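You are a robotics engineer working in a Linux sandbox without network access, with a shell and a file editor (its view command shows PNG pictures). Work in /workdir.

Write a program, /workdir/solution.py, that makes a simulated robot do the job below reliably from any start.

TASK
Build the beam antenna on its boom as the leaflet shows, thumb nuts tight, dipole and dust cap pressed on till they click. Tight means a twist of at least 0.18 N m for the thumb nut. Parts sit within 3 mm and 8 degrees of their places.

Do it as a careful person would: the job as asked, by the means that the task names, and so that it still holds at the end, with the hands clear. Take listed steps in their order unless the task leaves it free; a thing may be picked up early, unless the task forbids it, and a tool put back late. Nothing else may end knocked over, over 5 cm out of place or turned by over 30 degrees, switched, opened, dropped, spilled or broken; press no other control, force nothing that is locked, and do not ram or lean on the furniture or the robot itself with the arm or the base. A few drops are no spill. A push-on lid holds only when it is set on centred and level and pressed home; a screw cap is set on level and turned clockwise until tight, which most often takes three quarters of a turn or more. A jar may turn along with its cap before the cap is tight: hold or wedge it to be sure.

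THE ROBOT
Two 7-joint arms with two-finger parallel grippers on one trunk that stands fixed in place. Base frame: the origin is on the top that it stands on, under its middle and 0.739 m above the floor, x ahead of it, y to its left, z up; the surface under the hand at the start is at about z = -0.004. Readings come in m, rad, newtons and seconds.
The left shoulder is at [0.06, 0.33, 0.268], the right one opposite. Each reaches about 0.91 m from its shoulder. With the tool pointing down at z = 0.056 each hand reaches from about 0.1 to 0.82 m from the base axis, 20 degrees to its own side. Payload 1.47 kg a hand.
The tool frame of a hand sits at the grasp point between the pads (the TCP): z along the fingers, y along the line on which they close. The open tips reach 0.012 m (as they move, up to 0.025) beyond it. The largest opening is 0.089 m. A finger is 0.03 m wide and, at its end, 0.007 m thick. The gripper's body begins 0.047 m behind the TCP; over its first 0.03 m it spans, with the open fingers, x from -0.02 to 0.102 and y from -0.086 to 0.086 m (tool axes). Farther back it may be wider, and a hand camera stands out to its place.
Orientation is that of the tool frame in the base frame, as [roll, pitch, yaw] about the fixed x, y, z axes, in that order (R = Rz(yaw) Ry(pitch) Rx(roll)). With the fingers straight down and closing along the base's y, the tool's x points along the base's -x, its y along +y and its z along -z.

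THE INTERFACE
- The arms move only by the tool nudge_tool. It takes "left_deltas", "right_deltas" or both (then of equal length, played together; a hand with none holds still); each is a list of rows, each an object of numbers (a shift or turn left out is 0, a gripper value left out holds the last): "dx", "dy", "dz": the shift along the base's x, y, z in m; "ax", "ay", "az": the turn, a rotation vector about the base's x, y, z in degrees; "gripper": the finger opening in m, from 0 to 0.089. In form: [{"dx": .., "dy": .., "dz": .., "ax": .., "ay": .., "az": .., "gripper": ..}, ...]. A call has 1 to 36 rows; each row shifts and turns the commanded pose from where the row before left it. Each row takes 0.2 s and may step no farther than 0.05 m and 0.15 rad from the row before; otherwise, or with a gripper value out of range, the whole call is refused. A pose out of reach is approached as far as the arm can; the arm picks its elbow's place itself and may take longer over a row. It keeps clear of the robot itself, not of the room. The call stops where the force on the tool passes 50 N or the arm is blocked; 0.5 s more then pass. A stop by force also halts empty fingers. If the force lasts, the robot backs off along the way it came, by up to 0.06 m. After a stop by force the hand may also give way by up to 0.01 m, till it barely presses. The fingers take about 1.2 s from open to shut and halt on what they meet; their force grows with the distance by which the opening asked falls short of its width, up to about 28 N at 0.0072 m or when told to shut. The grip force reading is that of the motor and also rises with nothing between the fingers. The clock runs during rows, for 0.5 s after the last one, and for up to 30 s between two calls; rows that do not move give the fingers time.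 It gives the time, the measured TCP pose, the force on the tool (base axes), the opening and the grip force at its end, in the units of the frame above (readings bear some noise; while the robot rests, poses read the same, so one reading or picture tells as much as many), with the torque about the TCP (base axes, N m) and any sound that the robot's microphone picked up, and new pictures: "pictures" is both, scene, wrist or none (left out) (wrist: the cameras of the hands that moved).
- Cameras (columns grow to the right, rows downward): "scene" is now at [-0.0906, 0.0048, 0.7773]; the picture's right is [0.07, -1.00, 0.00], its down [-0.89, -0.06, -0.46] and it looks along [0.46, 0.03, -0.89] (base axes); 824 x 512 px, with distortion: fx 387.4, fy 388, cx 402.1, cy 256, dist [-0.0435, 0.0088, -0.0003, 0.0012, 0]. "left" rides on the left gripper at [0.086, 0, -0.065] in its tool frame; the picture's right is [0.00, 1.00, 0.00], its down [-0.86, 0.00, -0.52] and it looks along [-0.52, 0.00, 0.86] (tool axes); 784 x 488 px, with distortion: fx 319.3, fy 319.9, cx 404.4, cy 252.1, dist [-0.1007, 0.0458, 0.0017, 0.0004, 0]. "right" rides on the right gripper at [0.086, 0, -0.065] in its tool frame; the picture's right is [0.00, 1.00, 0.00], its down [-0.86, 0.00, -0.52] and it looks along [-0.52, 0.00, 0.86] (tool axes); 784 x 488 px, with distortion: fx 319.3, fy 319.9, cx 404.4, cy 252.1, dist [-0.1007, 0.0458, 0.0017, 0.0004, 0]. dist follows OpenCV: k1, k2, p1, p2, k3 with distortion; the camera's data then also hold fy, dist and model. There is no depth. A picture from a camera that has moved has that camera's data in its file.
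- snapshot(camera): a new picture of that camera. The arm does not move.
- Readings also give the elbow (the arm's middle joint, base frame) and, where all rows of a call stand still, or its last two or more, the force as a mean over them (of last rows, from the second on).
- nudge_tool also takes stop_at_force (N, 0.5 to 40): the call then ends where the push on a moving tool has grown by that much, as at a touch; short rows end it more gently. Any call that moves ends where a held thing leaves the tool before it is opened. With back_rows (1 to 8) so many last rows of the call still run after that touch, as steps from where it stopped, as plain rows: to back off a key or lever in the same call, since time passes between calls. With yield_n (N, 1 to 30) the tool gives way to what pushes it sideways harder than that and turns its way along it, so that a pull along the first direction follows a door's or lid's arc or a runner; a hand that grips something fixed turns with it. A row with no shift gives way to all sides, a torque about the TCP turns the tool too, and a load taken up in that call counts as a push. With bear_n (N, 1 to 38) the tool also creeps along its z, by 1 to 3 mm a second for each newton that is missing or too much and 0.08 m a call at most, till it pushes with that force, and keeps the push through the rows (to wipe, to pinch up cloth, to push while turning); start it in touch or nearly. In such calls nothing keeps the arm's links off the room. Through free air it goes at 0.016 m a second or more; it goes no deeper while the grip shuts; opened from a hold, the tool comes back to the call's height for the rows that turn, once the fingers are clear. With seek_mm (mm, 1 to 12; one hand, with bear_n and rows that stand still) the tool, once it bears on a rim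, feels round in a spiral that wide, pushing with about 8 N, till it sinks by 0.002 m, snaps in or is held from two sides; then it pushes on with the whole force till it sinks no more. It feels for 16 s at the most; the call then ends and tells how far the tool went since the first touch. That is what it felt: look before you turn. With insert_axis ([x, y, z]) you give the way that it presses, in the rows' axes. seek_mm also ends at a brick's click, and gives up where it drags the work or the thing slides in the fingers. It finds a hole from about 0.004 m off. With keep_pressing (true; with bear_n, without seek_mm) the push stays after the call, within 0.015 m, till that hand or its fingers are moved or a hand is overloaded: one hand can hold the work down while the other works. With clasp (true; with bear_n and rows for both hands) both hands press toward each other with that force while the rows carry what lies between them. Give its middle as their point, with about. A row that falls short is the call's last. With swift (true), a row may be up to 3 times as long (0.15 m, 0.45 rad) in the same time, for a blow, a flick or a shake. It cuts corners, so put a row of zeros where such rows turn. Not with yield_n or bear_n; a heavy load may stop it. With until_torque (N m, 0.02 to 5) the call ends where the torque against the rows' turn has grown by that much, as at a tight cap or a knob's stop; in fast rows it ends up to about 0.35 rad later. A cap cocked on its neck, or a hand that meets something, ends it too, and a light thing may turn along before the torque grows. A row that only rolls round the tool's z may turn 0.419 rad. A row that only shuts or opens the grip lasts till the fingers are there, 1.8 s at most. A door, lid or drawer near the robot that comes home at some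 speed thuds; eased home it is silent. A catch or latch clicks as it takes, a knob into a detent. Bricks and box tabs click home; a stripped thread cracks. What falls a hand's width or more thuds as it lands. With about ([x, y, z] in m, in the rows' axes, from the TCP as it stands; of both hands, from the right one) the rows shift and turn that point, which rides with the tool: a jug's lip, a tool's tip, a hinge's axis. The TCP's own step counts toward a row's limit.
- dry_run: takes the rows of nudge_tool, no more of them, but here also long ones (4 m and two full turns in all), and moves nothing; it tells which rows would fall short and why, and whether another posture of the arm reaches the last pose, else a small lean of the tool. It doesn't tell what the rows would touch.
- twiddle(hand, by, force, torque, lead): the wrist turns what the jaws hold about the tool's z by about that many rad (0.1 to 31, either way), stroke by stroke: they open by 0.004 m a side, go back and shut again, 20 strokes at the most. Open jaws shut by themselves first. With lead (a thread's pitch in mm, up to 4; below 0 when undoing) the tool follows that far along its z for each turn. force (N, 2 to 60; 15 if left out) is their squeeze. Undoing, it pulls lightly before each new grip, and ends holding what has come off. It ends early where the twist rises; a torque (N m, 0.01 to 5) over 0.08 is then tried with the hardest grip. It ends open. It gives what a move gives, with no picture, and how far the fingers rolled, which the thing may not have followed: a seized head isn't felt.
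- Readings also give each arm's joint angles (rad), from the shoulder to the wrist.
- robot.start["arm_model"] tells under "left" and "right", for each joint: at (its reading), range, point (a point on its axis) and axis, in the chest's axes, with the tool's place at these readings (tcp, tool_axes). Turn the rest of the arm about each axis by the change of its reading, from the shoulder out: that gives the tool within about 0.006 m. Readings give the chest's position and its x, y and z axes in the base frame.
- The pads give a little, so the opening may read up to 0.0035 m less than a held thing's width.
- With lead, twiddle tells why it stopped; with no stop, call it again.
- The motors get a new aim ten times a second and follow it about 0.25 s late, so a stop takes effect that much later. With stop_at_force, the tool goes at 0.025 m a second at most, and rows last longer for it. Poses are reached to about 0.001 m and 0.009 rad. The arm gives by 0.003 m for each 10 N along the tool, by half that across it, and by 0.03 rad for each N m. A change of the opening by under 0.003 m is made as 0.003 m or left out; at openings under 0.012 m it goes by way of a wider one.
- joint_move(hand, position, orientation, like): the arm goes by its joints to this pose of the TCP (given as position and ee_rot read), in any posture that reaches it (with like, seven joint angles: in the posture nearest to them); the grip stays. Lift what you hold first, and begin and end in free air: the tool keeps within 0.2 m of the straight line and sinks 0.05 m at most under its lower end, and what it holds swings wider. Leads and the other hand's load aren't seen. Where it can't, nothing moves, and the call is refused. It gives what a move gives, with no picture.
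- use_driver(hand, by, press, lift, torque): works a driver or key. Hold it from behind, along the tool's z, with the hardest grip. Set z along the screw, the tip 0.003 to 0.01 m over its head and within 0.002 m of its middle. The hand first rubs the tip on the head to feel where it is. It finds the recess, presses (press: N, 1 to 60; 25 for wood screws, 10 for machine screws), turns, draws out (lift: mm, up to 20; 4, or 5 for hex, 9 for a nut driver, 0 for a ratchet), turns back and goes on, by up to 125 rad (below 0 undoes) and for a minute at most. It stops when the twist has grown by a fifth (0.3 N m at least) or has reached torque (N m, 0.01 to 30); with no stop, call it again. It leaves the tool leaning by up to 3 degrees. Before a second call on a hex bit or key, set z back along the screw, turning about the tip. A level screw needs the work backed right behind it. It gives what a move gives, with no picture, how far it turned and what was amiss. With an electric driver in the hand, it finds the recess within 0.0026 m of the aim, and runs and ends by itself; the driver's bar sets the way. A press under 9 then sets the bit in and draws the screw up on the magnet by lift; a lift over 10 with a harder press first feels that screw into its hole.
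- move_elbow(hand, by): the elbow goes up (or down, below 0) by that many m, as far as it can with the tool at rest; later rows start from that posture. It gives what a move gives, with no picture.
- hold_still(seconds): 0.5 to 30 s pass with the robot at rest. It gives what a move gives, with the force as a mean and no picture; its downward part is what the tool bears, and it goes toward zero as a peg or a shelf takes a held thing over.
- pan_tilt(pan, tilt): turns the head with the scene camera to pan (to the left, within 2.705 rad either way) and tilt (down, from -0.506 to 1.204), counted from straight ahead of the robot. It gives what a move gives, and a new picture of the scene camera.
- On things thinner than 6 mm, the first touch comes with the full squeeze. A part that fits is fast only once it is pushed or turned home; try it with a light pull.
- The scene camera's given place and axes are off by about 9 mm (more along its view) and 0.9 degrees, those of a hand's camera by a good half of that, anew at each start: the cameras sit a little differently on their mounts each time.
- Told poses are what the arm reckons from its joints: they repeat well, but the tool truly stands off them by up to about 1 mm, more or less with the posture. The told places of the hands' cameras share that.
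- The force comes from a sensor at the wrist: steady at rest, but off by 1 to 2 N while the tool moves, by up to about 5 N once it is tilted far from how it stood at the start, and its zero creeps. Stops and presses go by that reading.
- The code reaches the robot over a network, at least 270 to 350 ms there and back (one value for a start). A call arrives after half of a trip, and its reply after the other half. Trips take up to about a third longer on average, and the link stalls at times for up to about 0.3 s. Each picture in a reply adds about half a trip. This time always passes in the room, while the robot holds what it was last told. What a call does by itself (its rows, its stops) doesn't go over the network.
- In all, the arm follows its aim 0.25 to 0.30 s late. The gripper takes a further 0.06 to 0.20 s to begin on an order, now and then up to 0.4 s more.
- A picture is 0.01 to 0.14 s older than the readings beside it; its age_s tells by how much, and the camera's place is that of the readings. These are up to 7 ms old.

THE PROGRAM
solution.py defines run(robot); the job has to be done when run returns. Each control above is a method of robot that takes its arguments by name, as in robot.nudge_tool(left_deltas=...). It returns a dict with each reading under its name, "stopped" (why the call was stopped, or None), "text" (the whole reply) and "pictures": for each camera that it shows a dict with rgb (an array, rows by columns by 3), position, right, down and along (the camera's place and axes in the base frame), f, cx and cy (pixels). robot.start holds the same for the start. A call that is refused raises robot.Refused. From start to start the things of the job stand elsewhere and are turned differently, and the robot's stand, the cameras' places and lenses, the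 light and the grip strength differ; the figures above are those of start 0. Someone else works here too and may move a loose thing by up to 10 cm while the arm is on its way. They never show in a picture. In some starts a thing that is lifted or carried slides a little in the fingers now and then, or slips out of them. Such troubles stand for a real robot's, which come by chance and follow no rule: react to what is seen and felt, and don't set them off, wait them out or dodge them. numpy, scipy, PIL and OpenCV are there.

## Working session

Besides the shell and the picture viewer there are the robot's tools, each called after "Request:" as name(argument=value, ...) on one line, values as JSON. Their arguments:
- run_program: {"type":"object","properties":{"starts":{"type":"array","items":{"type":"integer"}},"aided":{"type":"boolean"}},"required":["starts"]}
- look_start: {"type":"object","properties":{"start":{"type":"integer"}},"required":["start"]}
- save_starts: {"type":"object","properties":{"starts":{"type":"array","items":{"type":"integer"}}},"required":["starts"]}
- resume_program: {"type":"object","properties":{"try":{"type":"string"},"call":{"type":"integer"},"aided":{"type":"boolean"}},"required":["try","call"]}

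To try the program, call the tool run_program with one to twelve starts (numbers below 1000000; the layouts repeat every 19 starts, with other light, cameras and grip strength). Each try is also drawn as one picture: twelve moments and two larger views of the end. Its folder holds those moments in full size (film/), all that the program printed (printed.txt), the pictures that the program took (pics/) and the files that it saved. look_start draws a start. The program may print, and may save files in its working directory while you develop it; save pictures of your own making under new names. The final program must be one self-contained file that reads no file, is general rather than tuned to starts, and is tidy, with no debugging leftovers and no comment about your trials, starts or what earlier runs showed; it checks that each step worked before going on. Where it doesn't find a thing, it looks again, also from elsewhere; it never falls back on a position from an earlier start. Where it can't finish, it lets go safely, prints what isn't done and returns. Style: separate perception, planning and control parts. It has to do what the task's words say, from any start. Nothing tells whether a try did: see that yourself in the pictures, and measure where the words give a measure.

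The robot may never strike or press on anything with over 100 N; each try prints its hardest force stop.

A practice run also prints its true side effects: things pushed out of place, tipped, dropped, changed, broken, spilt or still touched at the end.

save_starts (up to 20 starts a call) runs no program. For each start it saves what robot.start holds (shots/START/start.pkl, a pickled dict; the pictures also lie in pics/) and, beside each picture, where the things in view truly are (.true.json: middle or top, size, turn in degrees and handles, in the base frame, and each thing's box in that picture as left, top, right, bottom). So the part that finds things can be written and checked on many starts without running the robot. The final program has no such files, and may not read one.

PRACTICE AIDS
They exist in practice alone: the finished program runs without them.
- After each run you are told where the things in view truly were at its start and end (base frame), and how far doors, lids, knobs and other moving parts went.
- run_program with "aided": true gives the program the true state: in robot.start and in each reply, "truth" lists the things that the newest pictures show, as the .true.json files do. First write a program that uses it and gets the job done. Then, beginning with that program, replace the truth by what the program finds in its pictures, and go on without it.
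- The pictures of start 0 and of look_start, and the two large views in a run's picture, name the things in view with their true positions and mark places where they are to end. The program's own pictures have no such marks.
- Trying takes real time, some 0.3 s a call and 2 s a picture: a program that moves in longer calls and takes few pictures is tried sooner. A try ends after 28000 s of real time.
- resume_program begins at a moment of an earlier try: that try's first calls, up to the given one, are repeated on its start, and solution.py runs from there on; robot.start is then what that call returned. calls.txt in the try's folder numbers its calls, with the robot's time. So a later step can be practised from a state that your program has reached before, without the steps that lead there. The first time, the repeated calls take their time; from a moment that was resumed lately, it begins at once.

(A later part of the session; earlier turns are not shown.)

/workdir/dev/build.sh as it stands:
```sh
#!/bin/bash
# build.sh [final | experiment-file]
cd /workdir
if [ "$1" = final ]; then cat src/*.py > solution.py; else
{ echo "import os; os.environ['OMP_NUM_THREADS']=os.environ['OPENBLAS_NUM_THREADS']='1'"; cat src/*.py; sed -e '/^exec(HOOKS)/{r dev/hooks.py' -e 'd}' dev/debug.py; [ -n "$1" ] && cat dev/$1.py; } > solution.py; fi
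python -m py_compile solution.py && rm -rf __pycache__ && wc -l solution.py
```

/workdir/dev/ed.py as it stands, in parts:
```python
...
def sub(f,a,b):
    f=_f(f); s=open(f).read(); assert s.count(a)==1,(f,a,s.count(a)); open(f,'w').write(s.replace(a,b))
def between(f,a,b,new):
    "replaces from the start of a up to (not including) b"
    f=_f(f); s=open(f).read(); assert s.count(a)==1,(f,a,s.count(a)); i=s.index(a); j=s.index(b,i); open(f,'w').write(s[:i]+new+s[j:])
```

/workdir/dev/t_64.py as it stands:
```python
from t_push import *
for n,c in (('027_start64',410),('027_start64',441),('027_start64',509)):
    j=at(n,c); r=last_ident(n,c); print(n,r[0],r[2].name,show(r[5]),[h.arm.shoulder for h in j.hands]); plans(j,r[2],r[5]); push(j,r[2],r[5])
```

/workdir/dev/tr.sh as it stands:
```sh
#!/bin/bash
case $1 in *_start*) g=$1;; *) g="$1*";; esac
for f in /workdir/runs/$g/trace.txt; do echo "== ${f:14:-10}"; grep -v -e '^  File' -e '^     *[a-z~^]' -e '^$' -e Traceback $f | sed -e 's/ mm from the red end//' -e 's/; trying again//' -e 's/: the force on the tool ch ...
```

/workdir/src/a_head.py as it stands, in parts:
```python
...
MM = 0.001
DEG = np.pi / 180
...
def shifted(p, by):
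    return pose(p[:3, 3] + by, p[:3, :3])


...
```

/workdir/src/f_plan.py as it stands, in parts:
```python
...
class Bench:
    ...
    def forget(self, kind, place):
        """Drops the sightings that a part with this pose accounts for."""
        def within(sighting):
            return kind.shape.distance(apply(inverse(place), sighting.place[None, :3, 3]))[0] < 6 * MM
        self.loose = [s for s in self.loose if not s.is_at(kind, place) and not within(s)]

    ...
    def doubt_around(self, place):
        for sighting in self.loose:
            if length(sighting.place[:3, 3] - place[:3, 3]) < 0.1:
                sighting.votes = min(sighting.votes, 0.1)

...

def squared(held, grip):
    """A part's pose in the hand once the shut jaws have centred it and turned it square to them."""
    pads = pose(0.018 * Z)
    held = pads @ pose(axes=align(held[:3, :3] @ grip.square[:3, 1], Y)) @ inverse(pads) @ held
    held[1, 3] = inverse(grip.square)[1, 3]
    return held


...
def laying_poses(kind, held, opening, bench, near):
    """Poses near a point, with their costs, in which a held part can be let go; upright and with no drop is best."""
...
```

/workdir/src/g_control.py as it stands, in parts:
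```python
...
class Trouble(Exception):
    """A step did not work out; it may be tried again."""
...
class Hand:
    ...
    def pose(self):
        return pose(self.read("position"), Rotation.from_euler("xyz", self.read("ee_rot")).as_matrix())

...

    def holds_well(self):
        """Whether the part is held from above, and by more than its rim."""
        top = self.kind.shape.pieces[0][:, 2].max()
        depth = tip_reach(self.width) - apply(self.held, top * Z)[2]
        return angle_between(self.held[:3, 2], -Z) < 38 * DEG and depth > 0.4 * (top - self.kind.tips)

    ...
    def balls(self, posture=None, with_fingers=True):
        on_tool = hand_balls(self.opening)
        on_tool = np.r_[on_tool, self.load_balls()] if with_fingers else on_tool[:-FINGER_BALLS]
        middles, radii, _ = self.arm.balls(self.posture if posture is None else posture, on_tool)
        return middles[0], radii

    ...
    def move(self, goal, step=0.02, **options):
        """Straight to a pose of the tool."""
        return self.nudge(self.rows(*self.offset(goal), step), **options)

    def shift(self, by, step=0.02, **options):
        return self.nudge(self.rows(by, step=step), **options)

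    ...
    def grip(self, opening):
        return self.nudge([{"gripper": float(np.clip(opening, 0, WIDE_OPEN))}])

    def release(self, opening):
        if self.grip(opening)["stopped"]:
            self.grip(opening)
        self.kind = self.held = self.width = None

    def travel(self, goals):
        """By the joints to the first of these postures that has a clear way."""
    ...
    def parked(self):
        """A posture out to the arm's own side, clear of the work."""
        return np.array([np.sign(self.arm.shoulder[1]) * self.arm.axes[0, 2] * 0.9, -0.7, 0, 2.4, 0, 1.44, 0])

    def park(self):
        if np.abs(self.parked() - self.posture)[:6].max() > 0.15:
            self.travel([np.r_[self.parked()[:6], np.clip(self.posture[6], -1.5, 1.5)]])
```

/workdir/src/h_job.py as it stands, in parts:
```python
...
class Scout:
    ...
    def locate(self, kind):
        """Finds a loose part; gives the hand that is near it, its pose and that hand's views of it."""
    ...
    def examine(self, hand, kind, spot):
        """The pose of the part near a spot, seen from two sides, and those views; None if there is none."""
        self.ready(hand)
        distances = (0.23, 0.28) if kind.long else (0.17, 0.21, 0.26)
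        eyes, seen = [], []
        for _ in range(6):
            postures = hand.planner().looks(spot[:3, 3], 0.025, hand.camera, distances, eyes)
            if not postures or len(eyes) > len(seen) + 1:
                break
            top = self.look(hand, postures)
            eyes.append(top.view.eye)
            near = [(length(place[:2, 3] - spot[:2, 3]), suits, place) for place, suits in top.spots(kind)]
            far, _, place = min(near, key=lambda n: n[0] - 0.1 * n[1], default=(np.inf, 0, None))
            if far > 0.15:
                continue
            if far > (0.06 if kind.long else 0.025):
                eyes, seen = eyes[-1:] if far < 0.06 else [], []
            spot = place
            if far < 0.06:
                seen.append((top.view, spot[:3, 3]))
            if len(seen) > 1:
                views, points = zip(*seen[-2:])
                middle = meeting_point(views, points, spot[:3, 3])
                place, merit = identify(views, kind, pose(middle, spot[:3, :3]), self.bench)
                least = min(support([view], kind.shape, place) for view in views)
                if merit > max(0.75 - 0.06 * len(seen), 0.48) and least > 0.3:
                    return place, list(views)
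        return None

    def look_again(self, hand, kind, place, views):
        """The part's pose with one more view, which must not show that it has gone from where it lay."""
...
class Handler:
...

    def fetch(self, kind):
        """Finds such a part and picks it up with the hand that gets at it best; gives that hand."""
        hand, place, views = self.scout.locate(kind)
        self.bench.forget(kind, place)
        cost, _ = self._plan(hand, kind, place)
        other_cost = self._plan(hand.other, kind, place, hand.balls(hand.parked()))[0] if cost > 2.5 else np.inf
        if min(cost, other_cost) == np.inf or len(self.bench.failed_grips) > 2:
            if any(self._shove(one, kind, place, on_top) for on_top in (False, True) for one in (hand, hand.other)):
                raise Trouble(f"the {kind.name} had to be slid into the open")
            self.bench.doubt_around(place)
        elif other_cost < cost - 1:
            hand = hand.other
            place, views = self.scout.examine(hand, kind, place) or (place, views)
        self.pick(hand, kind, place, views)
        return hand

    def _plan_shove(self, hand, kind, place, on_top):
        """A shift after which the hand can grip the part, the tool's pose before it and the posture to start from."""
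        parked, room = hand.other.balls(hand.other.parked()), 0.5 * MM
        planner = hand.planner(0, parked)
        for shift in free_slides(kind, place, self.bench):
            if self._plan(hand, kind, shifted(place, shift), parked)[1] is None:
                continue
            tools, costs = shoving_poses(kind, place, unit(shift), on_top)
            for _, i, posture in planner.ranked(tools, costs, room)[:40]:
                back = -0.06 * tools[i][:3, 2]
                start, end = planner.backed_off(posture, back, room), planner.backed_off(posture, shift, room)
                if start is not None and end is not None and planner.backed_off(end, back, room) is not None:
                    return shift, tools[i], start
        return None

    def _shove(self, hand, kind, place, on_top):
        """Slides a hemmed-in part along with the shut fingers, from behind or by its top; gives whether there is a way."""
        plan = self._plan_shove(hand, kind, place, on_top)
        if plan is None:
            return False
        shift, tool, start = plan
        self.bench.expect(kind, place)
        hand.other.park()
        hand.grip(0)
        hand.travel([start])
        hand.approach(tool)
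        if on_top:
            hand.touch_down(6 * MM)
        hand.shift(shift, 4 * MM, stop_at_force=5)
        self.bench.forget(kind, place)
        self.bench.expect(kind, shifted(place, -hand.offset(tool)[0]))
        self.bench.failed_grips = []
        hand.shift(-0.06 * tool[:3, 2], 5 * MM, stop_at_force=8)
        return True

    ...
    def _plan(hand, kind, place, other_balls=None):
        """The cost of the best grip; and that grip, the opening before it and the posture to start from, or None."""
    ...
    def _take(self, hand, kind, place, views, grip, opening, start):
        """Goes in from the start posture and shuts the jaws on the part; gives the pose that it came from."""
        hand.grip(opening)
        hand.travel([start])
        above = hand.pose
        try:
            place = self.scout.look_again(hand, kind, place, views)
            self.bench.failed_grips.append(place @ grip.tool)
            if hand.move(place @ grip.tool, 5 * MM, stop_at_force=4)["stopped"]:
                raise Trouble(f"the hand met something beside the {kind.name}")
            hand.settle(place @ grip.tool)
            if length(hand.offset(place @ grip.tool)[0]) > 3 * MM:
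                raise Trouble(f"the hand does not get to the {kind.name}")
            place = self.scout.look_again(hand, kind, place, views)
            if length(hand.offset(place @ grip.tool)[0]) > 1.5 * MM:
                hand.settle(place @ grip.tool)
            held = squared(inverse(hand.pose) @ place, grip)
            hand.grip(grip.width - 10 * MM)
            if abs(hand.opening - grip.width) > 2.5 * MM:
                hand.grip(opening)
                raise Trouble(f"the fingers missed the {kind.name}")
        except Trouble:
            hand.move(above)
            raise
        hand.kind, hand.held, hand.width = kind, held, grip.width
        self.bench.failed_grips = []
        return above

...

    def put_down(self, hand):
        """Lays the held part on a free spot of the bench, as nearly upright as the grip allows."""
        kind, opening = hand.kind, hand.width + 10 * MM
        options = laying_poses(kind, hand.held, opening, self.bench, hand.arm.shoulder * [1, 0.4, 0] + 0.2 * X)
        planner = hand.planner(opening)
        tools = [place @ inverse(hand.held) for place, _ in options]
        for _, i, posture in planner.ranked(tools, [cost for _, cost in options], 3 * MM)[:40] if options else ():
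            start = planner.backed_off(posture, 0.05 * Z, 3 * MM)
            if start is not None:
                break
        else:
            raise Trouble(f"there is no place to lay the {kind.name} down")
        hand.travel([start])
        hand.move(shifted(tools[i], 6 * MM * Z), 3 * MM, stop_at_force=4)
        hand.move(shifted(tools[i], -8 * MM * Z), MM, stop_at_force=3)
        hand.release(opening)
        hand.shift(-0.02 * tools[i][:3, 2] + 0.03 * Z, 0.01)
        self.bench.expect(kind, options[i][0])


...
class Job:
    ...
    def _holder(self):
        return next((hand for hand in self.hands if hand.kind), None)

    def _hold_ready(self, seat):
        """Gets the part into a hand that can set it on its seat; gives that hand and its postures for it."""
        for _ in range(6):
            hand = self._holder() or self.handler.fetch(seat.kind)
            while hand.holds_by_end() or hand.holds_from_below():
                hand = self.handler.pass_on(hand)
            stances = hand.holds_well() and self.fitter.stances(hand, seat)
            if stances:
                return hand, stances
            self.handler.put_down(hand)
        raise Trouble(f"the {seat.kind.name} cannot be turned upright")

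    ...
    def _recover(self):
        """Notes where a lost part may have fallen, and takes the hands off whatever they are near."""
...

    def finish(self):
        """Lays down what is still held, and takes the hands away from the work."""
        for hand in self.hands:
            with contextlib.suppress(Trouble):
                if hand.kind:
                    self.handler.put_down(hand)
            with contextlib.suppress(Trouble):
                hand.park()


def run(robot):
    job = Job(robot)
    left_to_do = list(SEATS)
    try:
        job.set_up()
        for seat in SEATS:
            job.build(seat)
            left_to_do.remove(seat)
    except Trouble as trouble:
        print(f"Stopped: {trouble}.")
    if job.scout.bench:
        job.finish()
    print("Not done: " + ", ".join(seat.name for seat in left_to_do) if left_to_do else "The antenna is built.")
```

```bash
cd /workdir && for f in runs/02[0-7]*/trace.txt; do awk -v f=${f:5:11} '/## build/{if(p)print f,b,g,"->",o; p=0; b=$5" "$6} /take .*lean(15|30|45|60) /{if(p)print f,b,g,"->",o; p=1; g=$5" "$6" "$7" "$9; o=""; next} /take /{if(p)print f,b,g,"->",o; p=0} p&&/PRINT|## put|SLID/{s=$0; sub(/^ *[0-9]+ +[0-9]+ /,"",s); o=o" | "substr(s,1,42)} END{if(p)print f,b,g,"->",o}' $f; done | cut -c1-260
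```

```text
020_start21 dipole 106 grip(w21 lean45 c3.7) 45 -> 
020_start21 dust cap grip(w21 lean30 c3.3) 30 ->  | PRINT the dust cap has shifted in the fing | inspect SLID [ 2.5 -3.3 -0. ] sup 0.65 ope
020_start21 dust cap grip(w30 lean45 c3.7) 45 -> 
020_start21 red element grip(w26 lean45 c3.9) 45 -> 
020_start21 thumb nut grip(w24 lean45 c3.7) 45 -> 
020_start21 saddle 186 grip(w24 lean60 c3.8) 30 ->  | inspect SLID [-6.3  6.9  0. ] sup 0.54 ope | ## put_down  right
020_start23 dipole 106 grip(w21 lean45 c3.9) 45 -> 
020_start23 dust cap grip(w30 lean45 c3.7) 45 -> 
020_start23 red element grip(w26 lean45 c3.9) 45 -> 
020_start25 dipole 106 grip(w21 lean45 c3.9) 45 -> 
020_start25 dust cap grip(w30 lean45 c3.7) 45 -> 
020_start25 red element grip(w26 lean45 c3.9) 45 -> 
020_start39 dipole 106 grip(w21 lean45 c3.9) 45 -> 
020_start39 dust cap grip(w24 lean45 c3.5) 24 -> 
020_start39 saddle 31 grip(w24 lean60 c3.8) 30 ->  | ## put_down  right
020_start55 dipole 106 grip(w21 lean45 c3.9) 45 -> 
020_start55 dust cap grip(w24 lean45 c3.7) 45 -> 
020_start55 saddle 31 grip(w24 lean60 c3.8) 30 ->  | inspect SLID [-4.4  5.5  0. ] sup 0.51 ope | ## put_down  right
020_start55 red element grip(w26 lean45 c4.6) 45 -> 
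020_start55 thumb nut grip(w24 lean45 c3.7) 45 -> 
020_start55 saddle 186 grip(w24 lean60 c3.8) 30 ->  | inspect SLID [-2.1  2.2  6.6] sup 0.71 ope | ## put_down  right
020_start55 gold element grip(w26 lean45 c4.6) 45 -> 
020_start56 dipole 106 grip(w21 lean45 c3.9) 45 -> 
020_start56 dust cap grip(w24 lean45 c3.7) 45 -> 
020_start56 saddle 31 grip(w24 lean60 c3.8) 30 ->  | inspect SLID [-6.7  8.4  0. ] sup 0.46 ope | ## put_down  left | PRINT the left arm has no clear way; tryin | ## put_down  left
020_start56 red element grip(w26 lean45 c4.6) 45 -> 
021_start26 saddle 31 grip(w30 lean15 c2.9) 15 ->  | inspect SLID [-2.3  2.7  0. ] sup 0.61 ope
021_start26 red element grip(w26 lean30 c3.3) 30 ->  | ## put_down  right
021_start26 dust cap grip(w21 lean30 c5.3) 30 ->  | PRINT the fingers missed the dust cap; try | PRINT no grip on the dust cap is in reach; | PRINT no grip on the dust cap is in reach; | PRINT no grip on the dust cap is in reach;
021_start29  grip(w30 lean45 c0.0) 75 ->  | ## put_down  left
021_start29 saddle 31 grip(w30 lean45 c0.0) 60 ->  | ## put_down  right
021_start29 red element grip(w12 lean45 c3.7) 45 ->  | inspect SLID [-3.1  1.1  0.3] sup 0.49 ope | ## put_down  left | PRINT there is no place to lay the red ele | ## put_down  left | PRINT there is no place to lay the red ele | ## put_down  left | PRINT ther
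021_start29 red element grip(w26 lean30 c3.3) 30 -> 
021_start29 red element grip(w26 lean45 c0.0) 60 ->  | ## put_down  left
021_start29 dipole 106 grip(w21 lean45 c0.0) 75 ->  | ## put_down  left
021_start29 dust cap grip(w21 lean45 c0.0) 75 ->  | PRINT the dust cap has shifted in the fing | ## put_down  right
021_start33  grip(w24 lean30 c3.3) 30 -> 
021_start33  grip(w30 lean45 c0.0) 60 ->  | ## put_down  left
021_start33 saddle 31 grip(w24 lean45 c0.0) 75 ->  | inspect SLID [-4.8  3.2 -0. ] sup 0.70 ope | ## put_down  right
021_start33 red element grip(w26 lean30 c3.3) 30 ->  | inspect SLID [ 7.6 -3.4  0. ] sup 0.18 ope
021_start33 red element grip(w26 lean45 c0.0) 60 ->  | ## put_down  left
021_start33 thumb nut grip(w26 lean45 c0.0) 75 ->  | PRINT the thumb nut has shifted in the fin | ## put_down  left
021_start33 dipole 106 grip(w21 lean45 c0.0) 75 ->  | ## put_down  left
021_start33 dust cap grip(w21 lean45 c0.0) 60 ->  | PRINT the dust cap has shifted in the fing | ## put_down  right
022_start40 saddle 186 grip(w30 lean60 c4.7) 30 ->  | ## put_down  left
022_start40 thumb nut grip(w26 lean30 c3.3) 30 ->  | inspect SLID [-2.8  3.7 -1. ] sup 0.66 ope
022_start42 saddle 31 grip(w30 lean30 c3.3) 30 -> 
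022_start42 saddle 356 grip(w24 lean30 c3.3) 30 -> 
022_start42 gold element grip(w12 lean30 c3.3) 30 ->  | ## put_down  left | PRINT no grip on the gold element is in re
022_start42 blue element grip(w12 lean15 c2.9) 15 ->  | ## put_down  left
022_start42 thumb nut grip(w26 lean30 c3.3) 30 -> 
022_start43 saddle 356 grip(w24 lean15 c2.9) 15 ->  | PRINT the right arm has no clear way; tryi | PRINT the right arm has no clear way; tryi | ## put_down  right | PRINT the left arm stopped: stopped (left 
022_start44 saddle 186 grip(w24 lean30 c3.3) 30 ->  | inspect SLID [-1.8  3.1  0.1] sup 0.54 ope | inspect SLID [ 3.  -3.3 -0.1] sup 0.72 ope
022_start44 thumb nut grip(w26 lean30 c3.3) 30 -> 
022_start44 thumb nut grip(w26 lean45 c0.0) 75 ->  | ## put_down  right
022_start45 saddle 31 grip(w24 lean15 c2.9) 15 -> 
022_start45 thumb nut grip(w26 lean30 c3.3) 30 ->  | PRINT the thumb nut has shifted in the fin | inspect SLID [-3.4  3.9  0. ] sup 0.36 ope | PRINT the thumb nut 31 mm from the red end | PRINT the thumb nut 31 mm from the red end
022_start45 thumb nut grip(w26 lean30 c3.3) 30 -> 
022_start45 dust cap grip(w21 lean30 c3.5) 30 ->  | PRINT the fingers missed the dust cap; try
022_start45 dust cap grip(w21 lean30 c3.3) 30 ->  | PRINT the fingers missed the dust cap; try
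022_start45 dust cap grip(w21 lean30 c3.5) 30 ->  | PRINT the fingers missed the dust cap; try
022_start45 dust cap grip(w21 lean30 c3.3) 30 ->  | PRINT the fingers missed the dust cap; try | PRINT the left arm has no clear way; tryin | PRINT the left arm has no clear way; tryin | PRINT the left arm has no clear way; tryin | PRINT the left arm has no cl
022_start47 dust cap grip(w21 lean15 c2.9) 15 ->  | inspect SLID [ 1.1  0.1 -1.7] sup 0.85 ope | PRINT The antenna is built.
022_start48 saddle 356 grip(w30 lean30 c3.3) 30 -> 
022_start48 gold element grip(w12 lean45 c3.7) 45 ->  | inspect SLID [-4.8  6.  -0.2] sup 0.58 ope | ## put_down  left
022_start48 blue element grip(w12 lean45 c3.7) 45 ->  | ## put_down  left | PRINT there is no place to lay the blue el | ## put_down  left | PRINT there is no place to lay the blue el | ## put_down  left | PRINT there is no place to lay the blue el | ## put_do
022_start49 saddle 31 grip(w30 lean30 c3.3) 30 -> 
022_start49 saddle 186 grip(w24 lean30 c3.3) 30 -> 
022_start49 thumb nut grip(w26 lean30 c3.5) 30 ->  | PRINT the thumb nut 31 mm from the red end
022_start50 thumb nut grip(w26 lean15 c2.9) 15 -> 
022_start51 saddle 271 grip(w30 lean30 c3.3) 30 ->  | inspect SLID [ 2.2  1.3 -0.2] sup 0.86 ope
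022_start51 thumb nut grip(w26 lean15 c2.9) 15 -> 
022_start52 saddle 31 grip(w24 lean30 c3.3) 30 -> 
022_start52 saddle 271 grip(w30 lean30 c3.3) 30 -> 
022_start52 gold element grip(w12 lean15 c2.9) 15 ->  | inspect SLID [ 2.5 -3.8  0.1] sup 0.86 ope | ## put_down  left | PRINT there is no place to lay the gold el | ## put_down  left | PRINT there is no place to lay the gold el | ## put_down  left | PRINT the
022_start53 saddle 31 grip(w24 lean30 c3.3) 30 -> 
022_start53 saddle 271 grip(w24 lean30 c3.3) 30 ->  | inspect SLID [-4.1 -4.2  0. ] sup 0.79 ope | ## put_down  right
022_start53 gold element grip(w12 lean30 c3.5) 32 ->  | ## put_down  left
022_start53 blue element grip(w12 lean30 c3.3) 30 ->  | ## put_down  left
027_start57 saddle 31 grip(w24 lean45 c0.0) 75 ->  | ## put_down  left | PRINT the left arm stopped: stopped (left 
027_start57 saddle 31 grip(w30 lean30 c3.3) 30 -> 
027_start57 saddle 186 grip(w24 lean15 c2.9) 15 -> 
027_start57 saddle 356 grip(w30 lean60 c4.7) 30 ->  | ## put_down  right
027_start57 thumb nut grip(w26 lean30 c3.5) 30 ->  | inspect SLID [-2.8  3.7 -0. ] sup 0.54 ope | inspect SLID [ 2.5 -4.  -0. ] sup 0.71 ope
027_start58 saddle 31 grip(w24 lean30 c3.2) 13 ->  | inspect SLID [ 1.5 -0.5 -8.8] sup 0.63 ope | ## put_down  right
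027_start58 thumb nut grip(w26 lean30 c3.5) 30 ->  | inspect SLID [-3.6  3.8 -0. ] sup 0.55 ope | ## put_down  right
027_start60 red element grip(w12 lean30 c3.3) 30 ->  | inspect SLID [-0.6 -1.5 -0. ] sup 0.93 ope | ## put_down  left
027_start60 gold element grip(w12 lean30 c3.3) 30 ->  | inspect SLID [ 0.5 -2.5 -0. ] sup 0.87 ope | ## put_down  left
027_start60 green element grip(w12 lean30 c3.3) 30 ->  | ## put_down  left
027_start60 green element grip(w12 lean15 c4.9) 15 -> 
027_start60 blue element grip(w12 lean30 c3.3) 30 ->  | inspect SLID [ 0.5 -2.7 -0. ] sup 0.84 ope | ## put_down  left
027_start61 saddle 31 grip(w30 lean30 c3.3) 30 ->  | inspect SLID [ 2.4 -1.9 -0. ] sup 0.61 ope
027_start61 saddle 356 grip(w24 lean30 c3.3) 30 -> 
027_start61 gold element grip(w12 lean30 c3.3) 30 ->  | PRINT the gold element slipped out of the 
027_start61 gold element grip(w12 lean15 c2.9) 15 ->  | ## put_down  left
027_start61 blue element grip(w12 lean15 c2.9) 15 ->  | ## put_down  left
027_start61 thumb nut grip(w26 lean45 c3.7) 45 ->  | ## put_down  left
027_start61 thumb nut grip(w26 lean30 c3.5) 30 -> 
027_start62 saddle 356 grip(w24 lean30 c3.3) 30 -> 
027_start62 thumb nut grip(w26 lean15 c3.2) 26 -> 
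027_start62 thumb nut grip(w26 lean30 c3.3) 30 -> 
027_start62 dust cap grip(w21 lean30 c3.3) 30 ->  | PRINT The antenna is built.
027_start64 saddle 31 grip(w24 lean15 c2.9) 15 -> 
027_start64 thumb nut grip(w26 lean30 c3.5) 30 ->  | PRINT the thumb nut slipped out of the fin
027_start67 saddle 271 grip(w30 lean30 c3.3) 30 -> 
027_start67 gold element grip(w12 lean60 c4.1) 60 ->  | ## put_down  left
027_start67 blue element grip(w12 lean45 c3.7) 45 ->  | ## put_down  left
027_start71 saddle 31 grip(w24 lean30 c3.3) 30 -> 
027_start71 saddle 271 grip(w30 lean30 c3.3) 30 ->  | inspect SLID [ 0.1  1.2 -4. ] sup 0.61 ope
027_start71 gold element grip(w12 lean15 c2.9) 15 ->  | inspect SLID [ 2.3 -3.5  0. ] sup 0.90 ope | ## put_down  left
027_start71 blue element grip(w12 lean15 c2.9) 15 ->  | inspect SLID [ 3.  -3.7 -0.2] sup 0.85 ope | ## put_down  left
027_start71 thumb nut grip(w26 lean30 c3.3) 30 -> 
027_start71 thumb nut grip(w26 lean30 c3.3) 30 -> 
027_start73 saddle 186 grip(w24 lean15 c3.1) 33 -> 
027_start73 saddle 356 grip(w30 lean30 c3.3) 30 -> 
027_start73 thumb nut grip(w26 lean15 c2.9) 15 -> 
027_start74 saddle 31 grip(w30 lean30 c3.3) 30 -> 
027_start74 thumb nut grip(w26 lean30 c3.3) 30 -> 
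027_start74 thumb nut grip(w26 lean30 c3.5) 30 -> 
027_start75 saddle 271 grip(w24 lean30 c3.1) 10 -> 
027_start75 saddle 356 grip(w24 lean60 c4.1) 60 ->  | inspect SLID [-3.5  3.8  0. ] sup 0.66 ope | ## put_down  right
027_start75 thumb nut grip(w26 lean30 c3.5) 30 -> 
```

```bash
cd /workdir && W=130 dev/tr.sh 027_start67 | grep -n -A14 "build blue" | cut -c1-130; sed -n '/--- 10/,/--- 11/p' truths.txt
```

```text
61:416 703 ## build blue element 356
62-423 718 identify blue element [147.1 203.2 13.1 | -0.0 0.0 -63.1] 0.93 err [ 0.1 0.2 -0.9] yaw -63.0 tilt 0
63-423 718 take left grip(w12 lean45 c3.7) slant 45 spare 16
64-436 741 inspect [0.1 0.1 0. ] sup 0.61 open 11.9 err [-0.1 -0.2 -0.6] yaw -63.0 tilt 0
65-436 741 ## put_down left
66-439 752 > {'stop_at_force': 3} z20.5 F [-1.3, 1.3, 1.1] stopped in row 16 (left hand) TOUCH
67-448 766 identify blue element [334.6 204.7 -4.7 | -0.0 0.0 -38.9] 0.94 err [-0.4 -0.3 -0.7] yaw -39.0 tilt 0
68-448 766 take left grip(w12 lean0 c0.2) slant 0 spare 16
69-460 788 inspect [ 0. -0.1 -0. ] sup 0.79 open 11.9 err [ 0.3 -0.5 -0.5] yaw -39.0 tilt 0
70-460 788 ## put_down left
71-463 798 > {'stop_at_force': 3} z18.1 F [-0.1, 0.0, -0.4] stopped in row 14 (left hand) TOUCH
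72-472 811 identify blue element [383.2 129.0 -4.2 | -0.0 0.0 -38.6] 0.95 err [ 0.2 0. -0.2] yaw -39.0 tilt 0
73-472 811 take left grip(w12 lean0 c0.2) slant 0 spare 16
74-485 835 inspect [-0. -0.1 -0. ] sup 0.80 open 11.9 err [-0.2 0.4 0.1] yaw -38.0 tilt 0
75-485 835 ## put_down left
--- 10
   antenna boom [0.315, -0.169, 0.046] [0.387, 0.12, 0.096] -84.0 0 [-0.002, 0.094]
   antenna leaflet [0.555, -0.123, 0.131] [0.42, 0.193, 0.265] -86.0 0 
   blue element [0.147, 0.203, 0.02] [0.012, 0.146, 0.008] -63.0 0 
   dust cap [0.43, -0.284, 0.006]  35.0 0 
   element saddle [0.4, -0.111, 0.009]  -161.0 0 
   element saddle [0.5, -0.512, 0.013]  84.0 18 
   element saddle [0.572, -0.375, 0.009]  53.0 0 
   element saddle [0.386, -0.445, 0.017]  -101.0 0 
   gold element [0.13, 0.237, 0.02] [0.012, 0.16, 0.008] -63.0 0 
   green element [0.182, 0.136, 0.02] [0.012, 0.153, 0.008] -63.0 0 
   loop dipole [0.202, 0.095, 0.029] [0.03, 0.172, 0.039] -63.0 0 
   red element [0.164, 0.17, 0.02] [0.012, 0.186, 0.008] -63.0 0 
   thumb nut [0.218, -0.276, 0.005]  87.0 0 
   thumb nut [0.315, -0.453, 0.013]  64.0 0 
   thumb nut [0.23, -0.446, 0.005]  85.0 0 
   thumb nut [0.252, -0.528, 0.005]  133.0 0 
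--- 11
```

```bash
cd /workdir/dev && cat > e28.py <<'E'
from ed import *
sub('h_job','''    def fetch(self, kind):
        """Finds such a part and picks it up with the hand that gets at it best; gives that hand."""
        hand, place, views = self.scout.locate(kind)
        self.bench.forget(kind, place)
        cost, _ = self._plan(hand, kind, place)
        other_cost = self._plan(hand.other, kind, place, hand.balls(hand.parked()))[0] if cost > 2.5 else np.inf
        if min(cost, other_cost) == np.inf or len(self.bench.failed_grips) > 2:
            if any(self._shove(one, kind, place, on_top) for on_top in (False, True) for one in (hand, hand.other)):
                raise Trouble(f"the {kind.name} had to be slid into the open")
            self.bench.doubt_around(place)
        elif other_cost < cost - 1:
''','''    def fetch(self, kind, shunned=None):
        """Finds such a part and picks it up with the hand that gets at it best, unless that is shunned; gives the hand."""
        hand, place, views = self.scout.locate(kind)
        self.bench.forget(kind, place)
        cost, other_cost = self._plan(hand, kind, place)[0], np.inf
        if cost > 2.5 or hand is shunned:
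            other_cost = self._plan(hand.other, kind, place, hand.balls(hand.parked()))[0]
        if min(cost, other_cost) > (20 if kind.long else 9) or len(self.bench.failed_grips) > 2:
            if any(self._shove(one, kind, place, on_top) for on_top in (False, True) for one in (hand, hand.other)):
                raise Trouble(f"the {kind.name} had to be slid into the open")
            self.bench.doubt_around(place)
        if other_cost + 5 * (hand.other is shunned) < cost + 5 * (hand is shunned) - 1:
''')
sub('h_job','''            if self._plan(hand, kind, shifted(place, shift), parked)[1] is None:
                continue
''','''            if self._plan(hand, kind, shifted(place, shift), parked)[0] > (20 if kind.long else 9):
                continue
''')
sub('h_job','''        hand.shift(shift, 4 * MM, stop_at_force=5)
        self.bench.forget''','''        goal = shifted(hand.pose, shift)
        for _ in range(4):
            if not hand.move(goal, 3 * MM, stop_at_force=5)["stopped"]:
                break
        self.bench.forget''')
sub('h_job','''        hand.grip(opening)
        hand.travel([start])
        above = hand.pose
        try:
            place = self.scout.look_again(hand, kind, place, views)
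            self.bench.failed_grips.append(place @ grip.tool)
''','''        self.bench.failed_grips.append(place @ grip.tool)
        hand.grip(opening)
        hand.travel([start])
        above = hand.pose
        try:
            place = self.scout.look_again(hand, kind, place, views)
''')
sub('h_job','''    def put_down(self, hand):
        """Lays the held part on a free spot of the bench, as nearly upright as the grip allows."""
        kind, opening = hand.kind, hand.width + 10 * MM
        options = laying_poses(kind, hand.held, opening, self.bench, hand.arm.shoulder * [1, 0.4, 0] + 0.2 * X)
''','''    def put_down(self, hand, for_other=False):
        """Lays the held part on a free spot of the bench, as nearly upright as the grip allows."""
        kind, opening = hand.kind, hand.width + 10 * MM
        near = hand.arm.shoulder * [1, 0 if for_other else 0.4, 0] + 0.2 * X
        options = laying_poses(kind, hand.held, opening, self.bench, near)
''')
sub('h_job','''        for _ in range(6):
            hand = self._holder() or self.handler.fetch(seat.kind)
''','''        shunned = None
        for _ in range(7):
            hand = self._holder() or self.handler.fetch(seat.kind, shunned)
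''')
sub('h_job','''            self.handler.put_down(hand)
        raise Trouble(f"the {seat.kind.name} cannot be turned upright")''','''            if hand.holds_well(8 * DEG):
                shunned = hand
            self.handler.put_down(hand, for_other=hand is shunned)
        raise Trouble(f"the {seat.kind.name} cannot be brought upright to its seat")''')
sub('g_control','''    def holds_well(self):
        """Whether the part is held from above, and by more than its rim."""''','''    def holds_well(self, lean=38 * DEG):
        """Whether the part is held from above, with at most this lean, and by more than its rim."""''')
sub('g_control','-Z) < 38 * DEG and depth','-Z) < lean and depth')
E
python e28.py; cat ed.py; sed -n '/    def pick/,/    def _take/p' ../src/h_job.py
```

```text
def _f(f): return '/workdir/'+(f if '/' in f else 'src/'+f+'.py')
def sub(f,a,b):
    f=_f(f); s=open(f).read(); assert s.count(a)==1,(f,a,s.count(a)); open(f,'w').write(s.replace(a,b))
def between(f,a,b,new):
    "replaces from the start of a up to (not including) b"
    f=_f(f); s=open(f).read(); assert s.count(a)==1,(f,a,s.count(a)); i=s.index(a); j=s.index(b,i); open(f,'w').write(s[:i]+new+s[j:])
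    def pick(self, hand, kind, place, views):
        self.bench.forget(kind, place)
        try:
            _, plan = self._plan(hand, kind, place)
            if plan is None:
                raise Trouble(f"no grip on the {kind.name} is in reach")
            above = self._take(hand, kind, place, views, *plan)
        except Trouble:
            self.bench.expect(kind, place)
            raise
        hand.shift(4 * MM * Z)
        aside = hand.planner().sidestep(hand.offset(above)[0])
        if aside.any():
            hand.shift(aside, 5 * MM, stop_at_force=6)
        hand.move(shifted(above, aside), 5 * MM, stop_at_force=8)
        self.inspect(hand)

    def _take(self, hand, kind, place, views, grip, opening, start):
```

```bash
cd /workdir/dev && cat > e28b.py <<'E'
from ed import *
sub('h_job','''        if min(cost, other_cost) > (20 if kind.long else 9) or len(self.bench.failed_grips) > 2:
            if any(self._shove(one, kind, place, on_top) for on_top in (False, True) for one in (hand, hand.other)):
                raise Trouble(f"the {kind.name} had to be slid into the open")
            self.bench.doubt_around(place)
''','''        hemmed_in = min(cost, other_cost) == np.inf or len(self.bench.failed_grips) > 2
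        if hemmed_in or is_awkward(kind, min(cost, other_cost)):
            if any(self._shove(one, kind, place, on_top) for on_top in (False, True) for one in (hand, hand.other)):
                raise Trouble(f"the {kind.name} had to be slid into the open")
        if hemmed_in:
            self.bench.doubt_around(place)
''')
sub('h_job','''if self._plan(hand, kind, shifted(place, shift), parked)[0] > (20 if kind.long else 9):''','''if is_awkward(kind, self._plan(hand, kind, shifted(place, shift), parked)[0]):''')
sub('f_plan','''def squared(held, grip):''','''def is_awkward(kind, cost):
    """Whether a grip costs so much that the part had better be slid elsewhere first."""
    return cost > (20 if kind.long else 9)


def squared(held, grip):''')
between('h_job','''    def finish(self):''','''def run(robot)''','''    def _let_go(self, hand):
        """Lays the held part down; where no free spot is in reach, on whatever is under the parked hand."""
        for hand.setbacks in range(3):
            with contextlib.suppress(Trouble):
                self._recover()
                if hand.kind:
                    self.handler.put_down(hand)
                return
        hand.park()
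        hand.shift((self.scout.bench.level - hand.pose[2, 3]) * Z, 0.01, stop_at_force=3)
        hand.release(hand.width + 10 * MM)
        hand.shift(0.05 * Z)

    def finish(self):
        """Lays down what is still held, and takes the hands away from the work."""
        for hand in self.hands:
            with contextlib.suppress(Trouble):
                if hand.kind:
                    self._let_go(hand)
            with contextlib.suppress(Trouble):
                hand.park()


''')
sub('h_job','''        for hand.setbacks in range(3):
            with''','''        for attempt in range(3):
            hand.setbacks = attempt
            with''')
E
python e28b.py; ./build.sh; python t_64.py 2>&1 | grep -v "##"
```

```text
2488 solution.py
027_start64 401 thumb nut [61.2 -216.1 -2.5 | 0.0 0.0 175.4] [array([0.06, 0.33, 0.27]), array([ 0.06, -0.33,  0.27])]
   left 4.0 ('grip(w26 lean30 c3.5)', 'slant 30', 'x', array([ 0.49,  0.71, -0.5 ]), 0.042, array([1.5, 0.3, 0. , 2.3, 1.2, 0.3, 1.4]))
   right 4.7 ('grip(w26 lean30 c3.5)', 'slant 30', 'x', array([ 0.07,  0.86, -0.5 ]), 0.042, array([ 1.5, -0.3,  0. ,  2.9,  0. ,  1.1,  0. ]))
  push left False (array([-49.,  25.,  -0.]), 'z', array([ 0.58, -0.1 , -0.81]), 'x', array([-0.36, -0.92, -0.14])) 1.4s
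  push left True (array([-49.,  25.,  -0.]), 'z', array([ 0.42, -0.21, -0.88]), 'x', array([0.46, 0.89, 0.  ])) 1.7s
  push right False (array([-49.,  25.,  -0.]), 'z', array([ 0.58, -0.1 , -0.81]), 'x', array([-0.36, -0.92, -0.14])) 1.2s
  push right True (array([-49.,  25.,  -0.]), 'z', array([ 0.57,  0.03, -0.82]), 'x', array([ 0.05, -1.  , -0.  ])) 1.3s
027_start64 441 thumb nut [63.9 -235.4 -1.3 | -180.0 -0.0 169.5] [array([0.06, 0.33, 0.27]), array([ 0.06, -0.33,  0.27])]
   left 10.5 ('grip(w26 lean165 c7.7)', 'slant 15', 'x', array([-0.55,  0.8 , -0.26]), 0.042, array([ 0.7,  0.6,  1. ,  2. , -1.1,  0.8, -1.7]))
   right inf None
  push left False (array([-59., 116.,   0.]), 'z', array([ 0.49,  0.13, -0.86]), 'x', array([-0.74, -0.45, -0.5 ])) 3.5s
  push left True (array([-71.,  46.,  -0.]), 'z', array([ 0.56, -0.36, -0.74]), 'x', array([-0.54, -0.84, -0.  ])) 1.2s
  push right False (array([-59., 116.,   0.]), 'z', array([ 0.67, -0.22, -0.71]), 'x', array([-0.64, -0.65, -0.41])) 3.0s
  push right True (array([-71.,  46.,  -0.]), 'z', array([ 0.67, -0.03, -0.74]), 'x', array([-0.05, -1.  , -0.  ])) 1.1s
027_start64 509 thumb nut [68.7 -233.0 -1.1 | -180.0 -0.0 174.1] [array([0.06, 0.33, 0.27]), array([ 0.06, -0.33,  0.27])]
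   left 9.2 ('grip(w26 lean165 c6.5)', 'slant 15', 'x', array([-0.39,  0.88, -0.26]), 0.042, array([ 0.6,  0.6,  1. ,  2.1, -1.1,  0.7, -2. ]))
   right inf None
  push left False (array([-45.,  72.,   0.]), 'z', array([ 0.39, -0.3 , -0.87]), 'x', array([-0.8 , -0.59, -0.15])) 3.6s
  push left True (array([-75.,  40.,  -0.]), 'z', array([ 0.59, -0.32, -0.74]), 'x', array([-0.48, -0.88, -0.  ])) 1.3s
  push right False (array([-45.,  72.,   0.]), 'z', array([ 0.62, -0.36, -0.7 ]), 'x', array([-0.68, -0.69, -0.25])) 2.6s
  push right True (array([-75.,  40.,  -0.]), 'z', array([ 0.59, -0.32, -0.74]), 'x', array([-0.48, -0.88, -0.  ])) 1.1s
```

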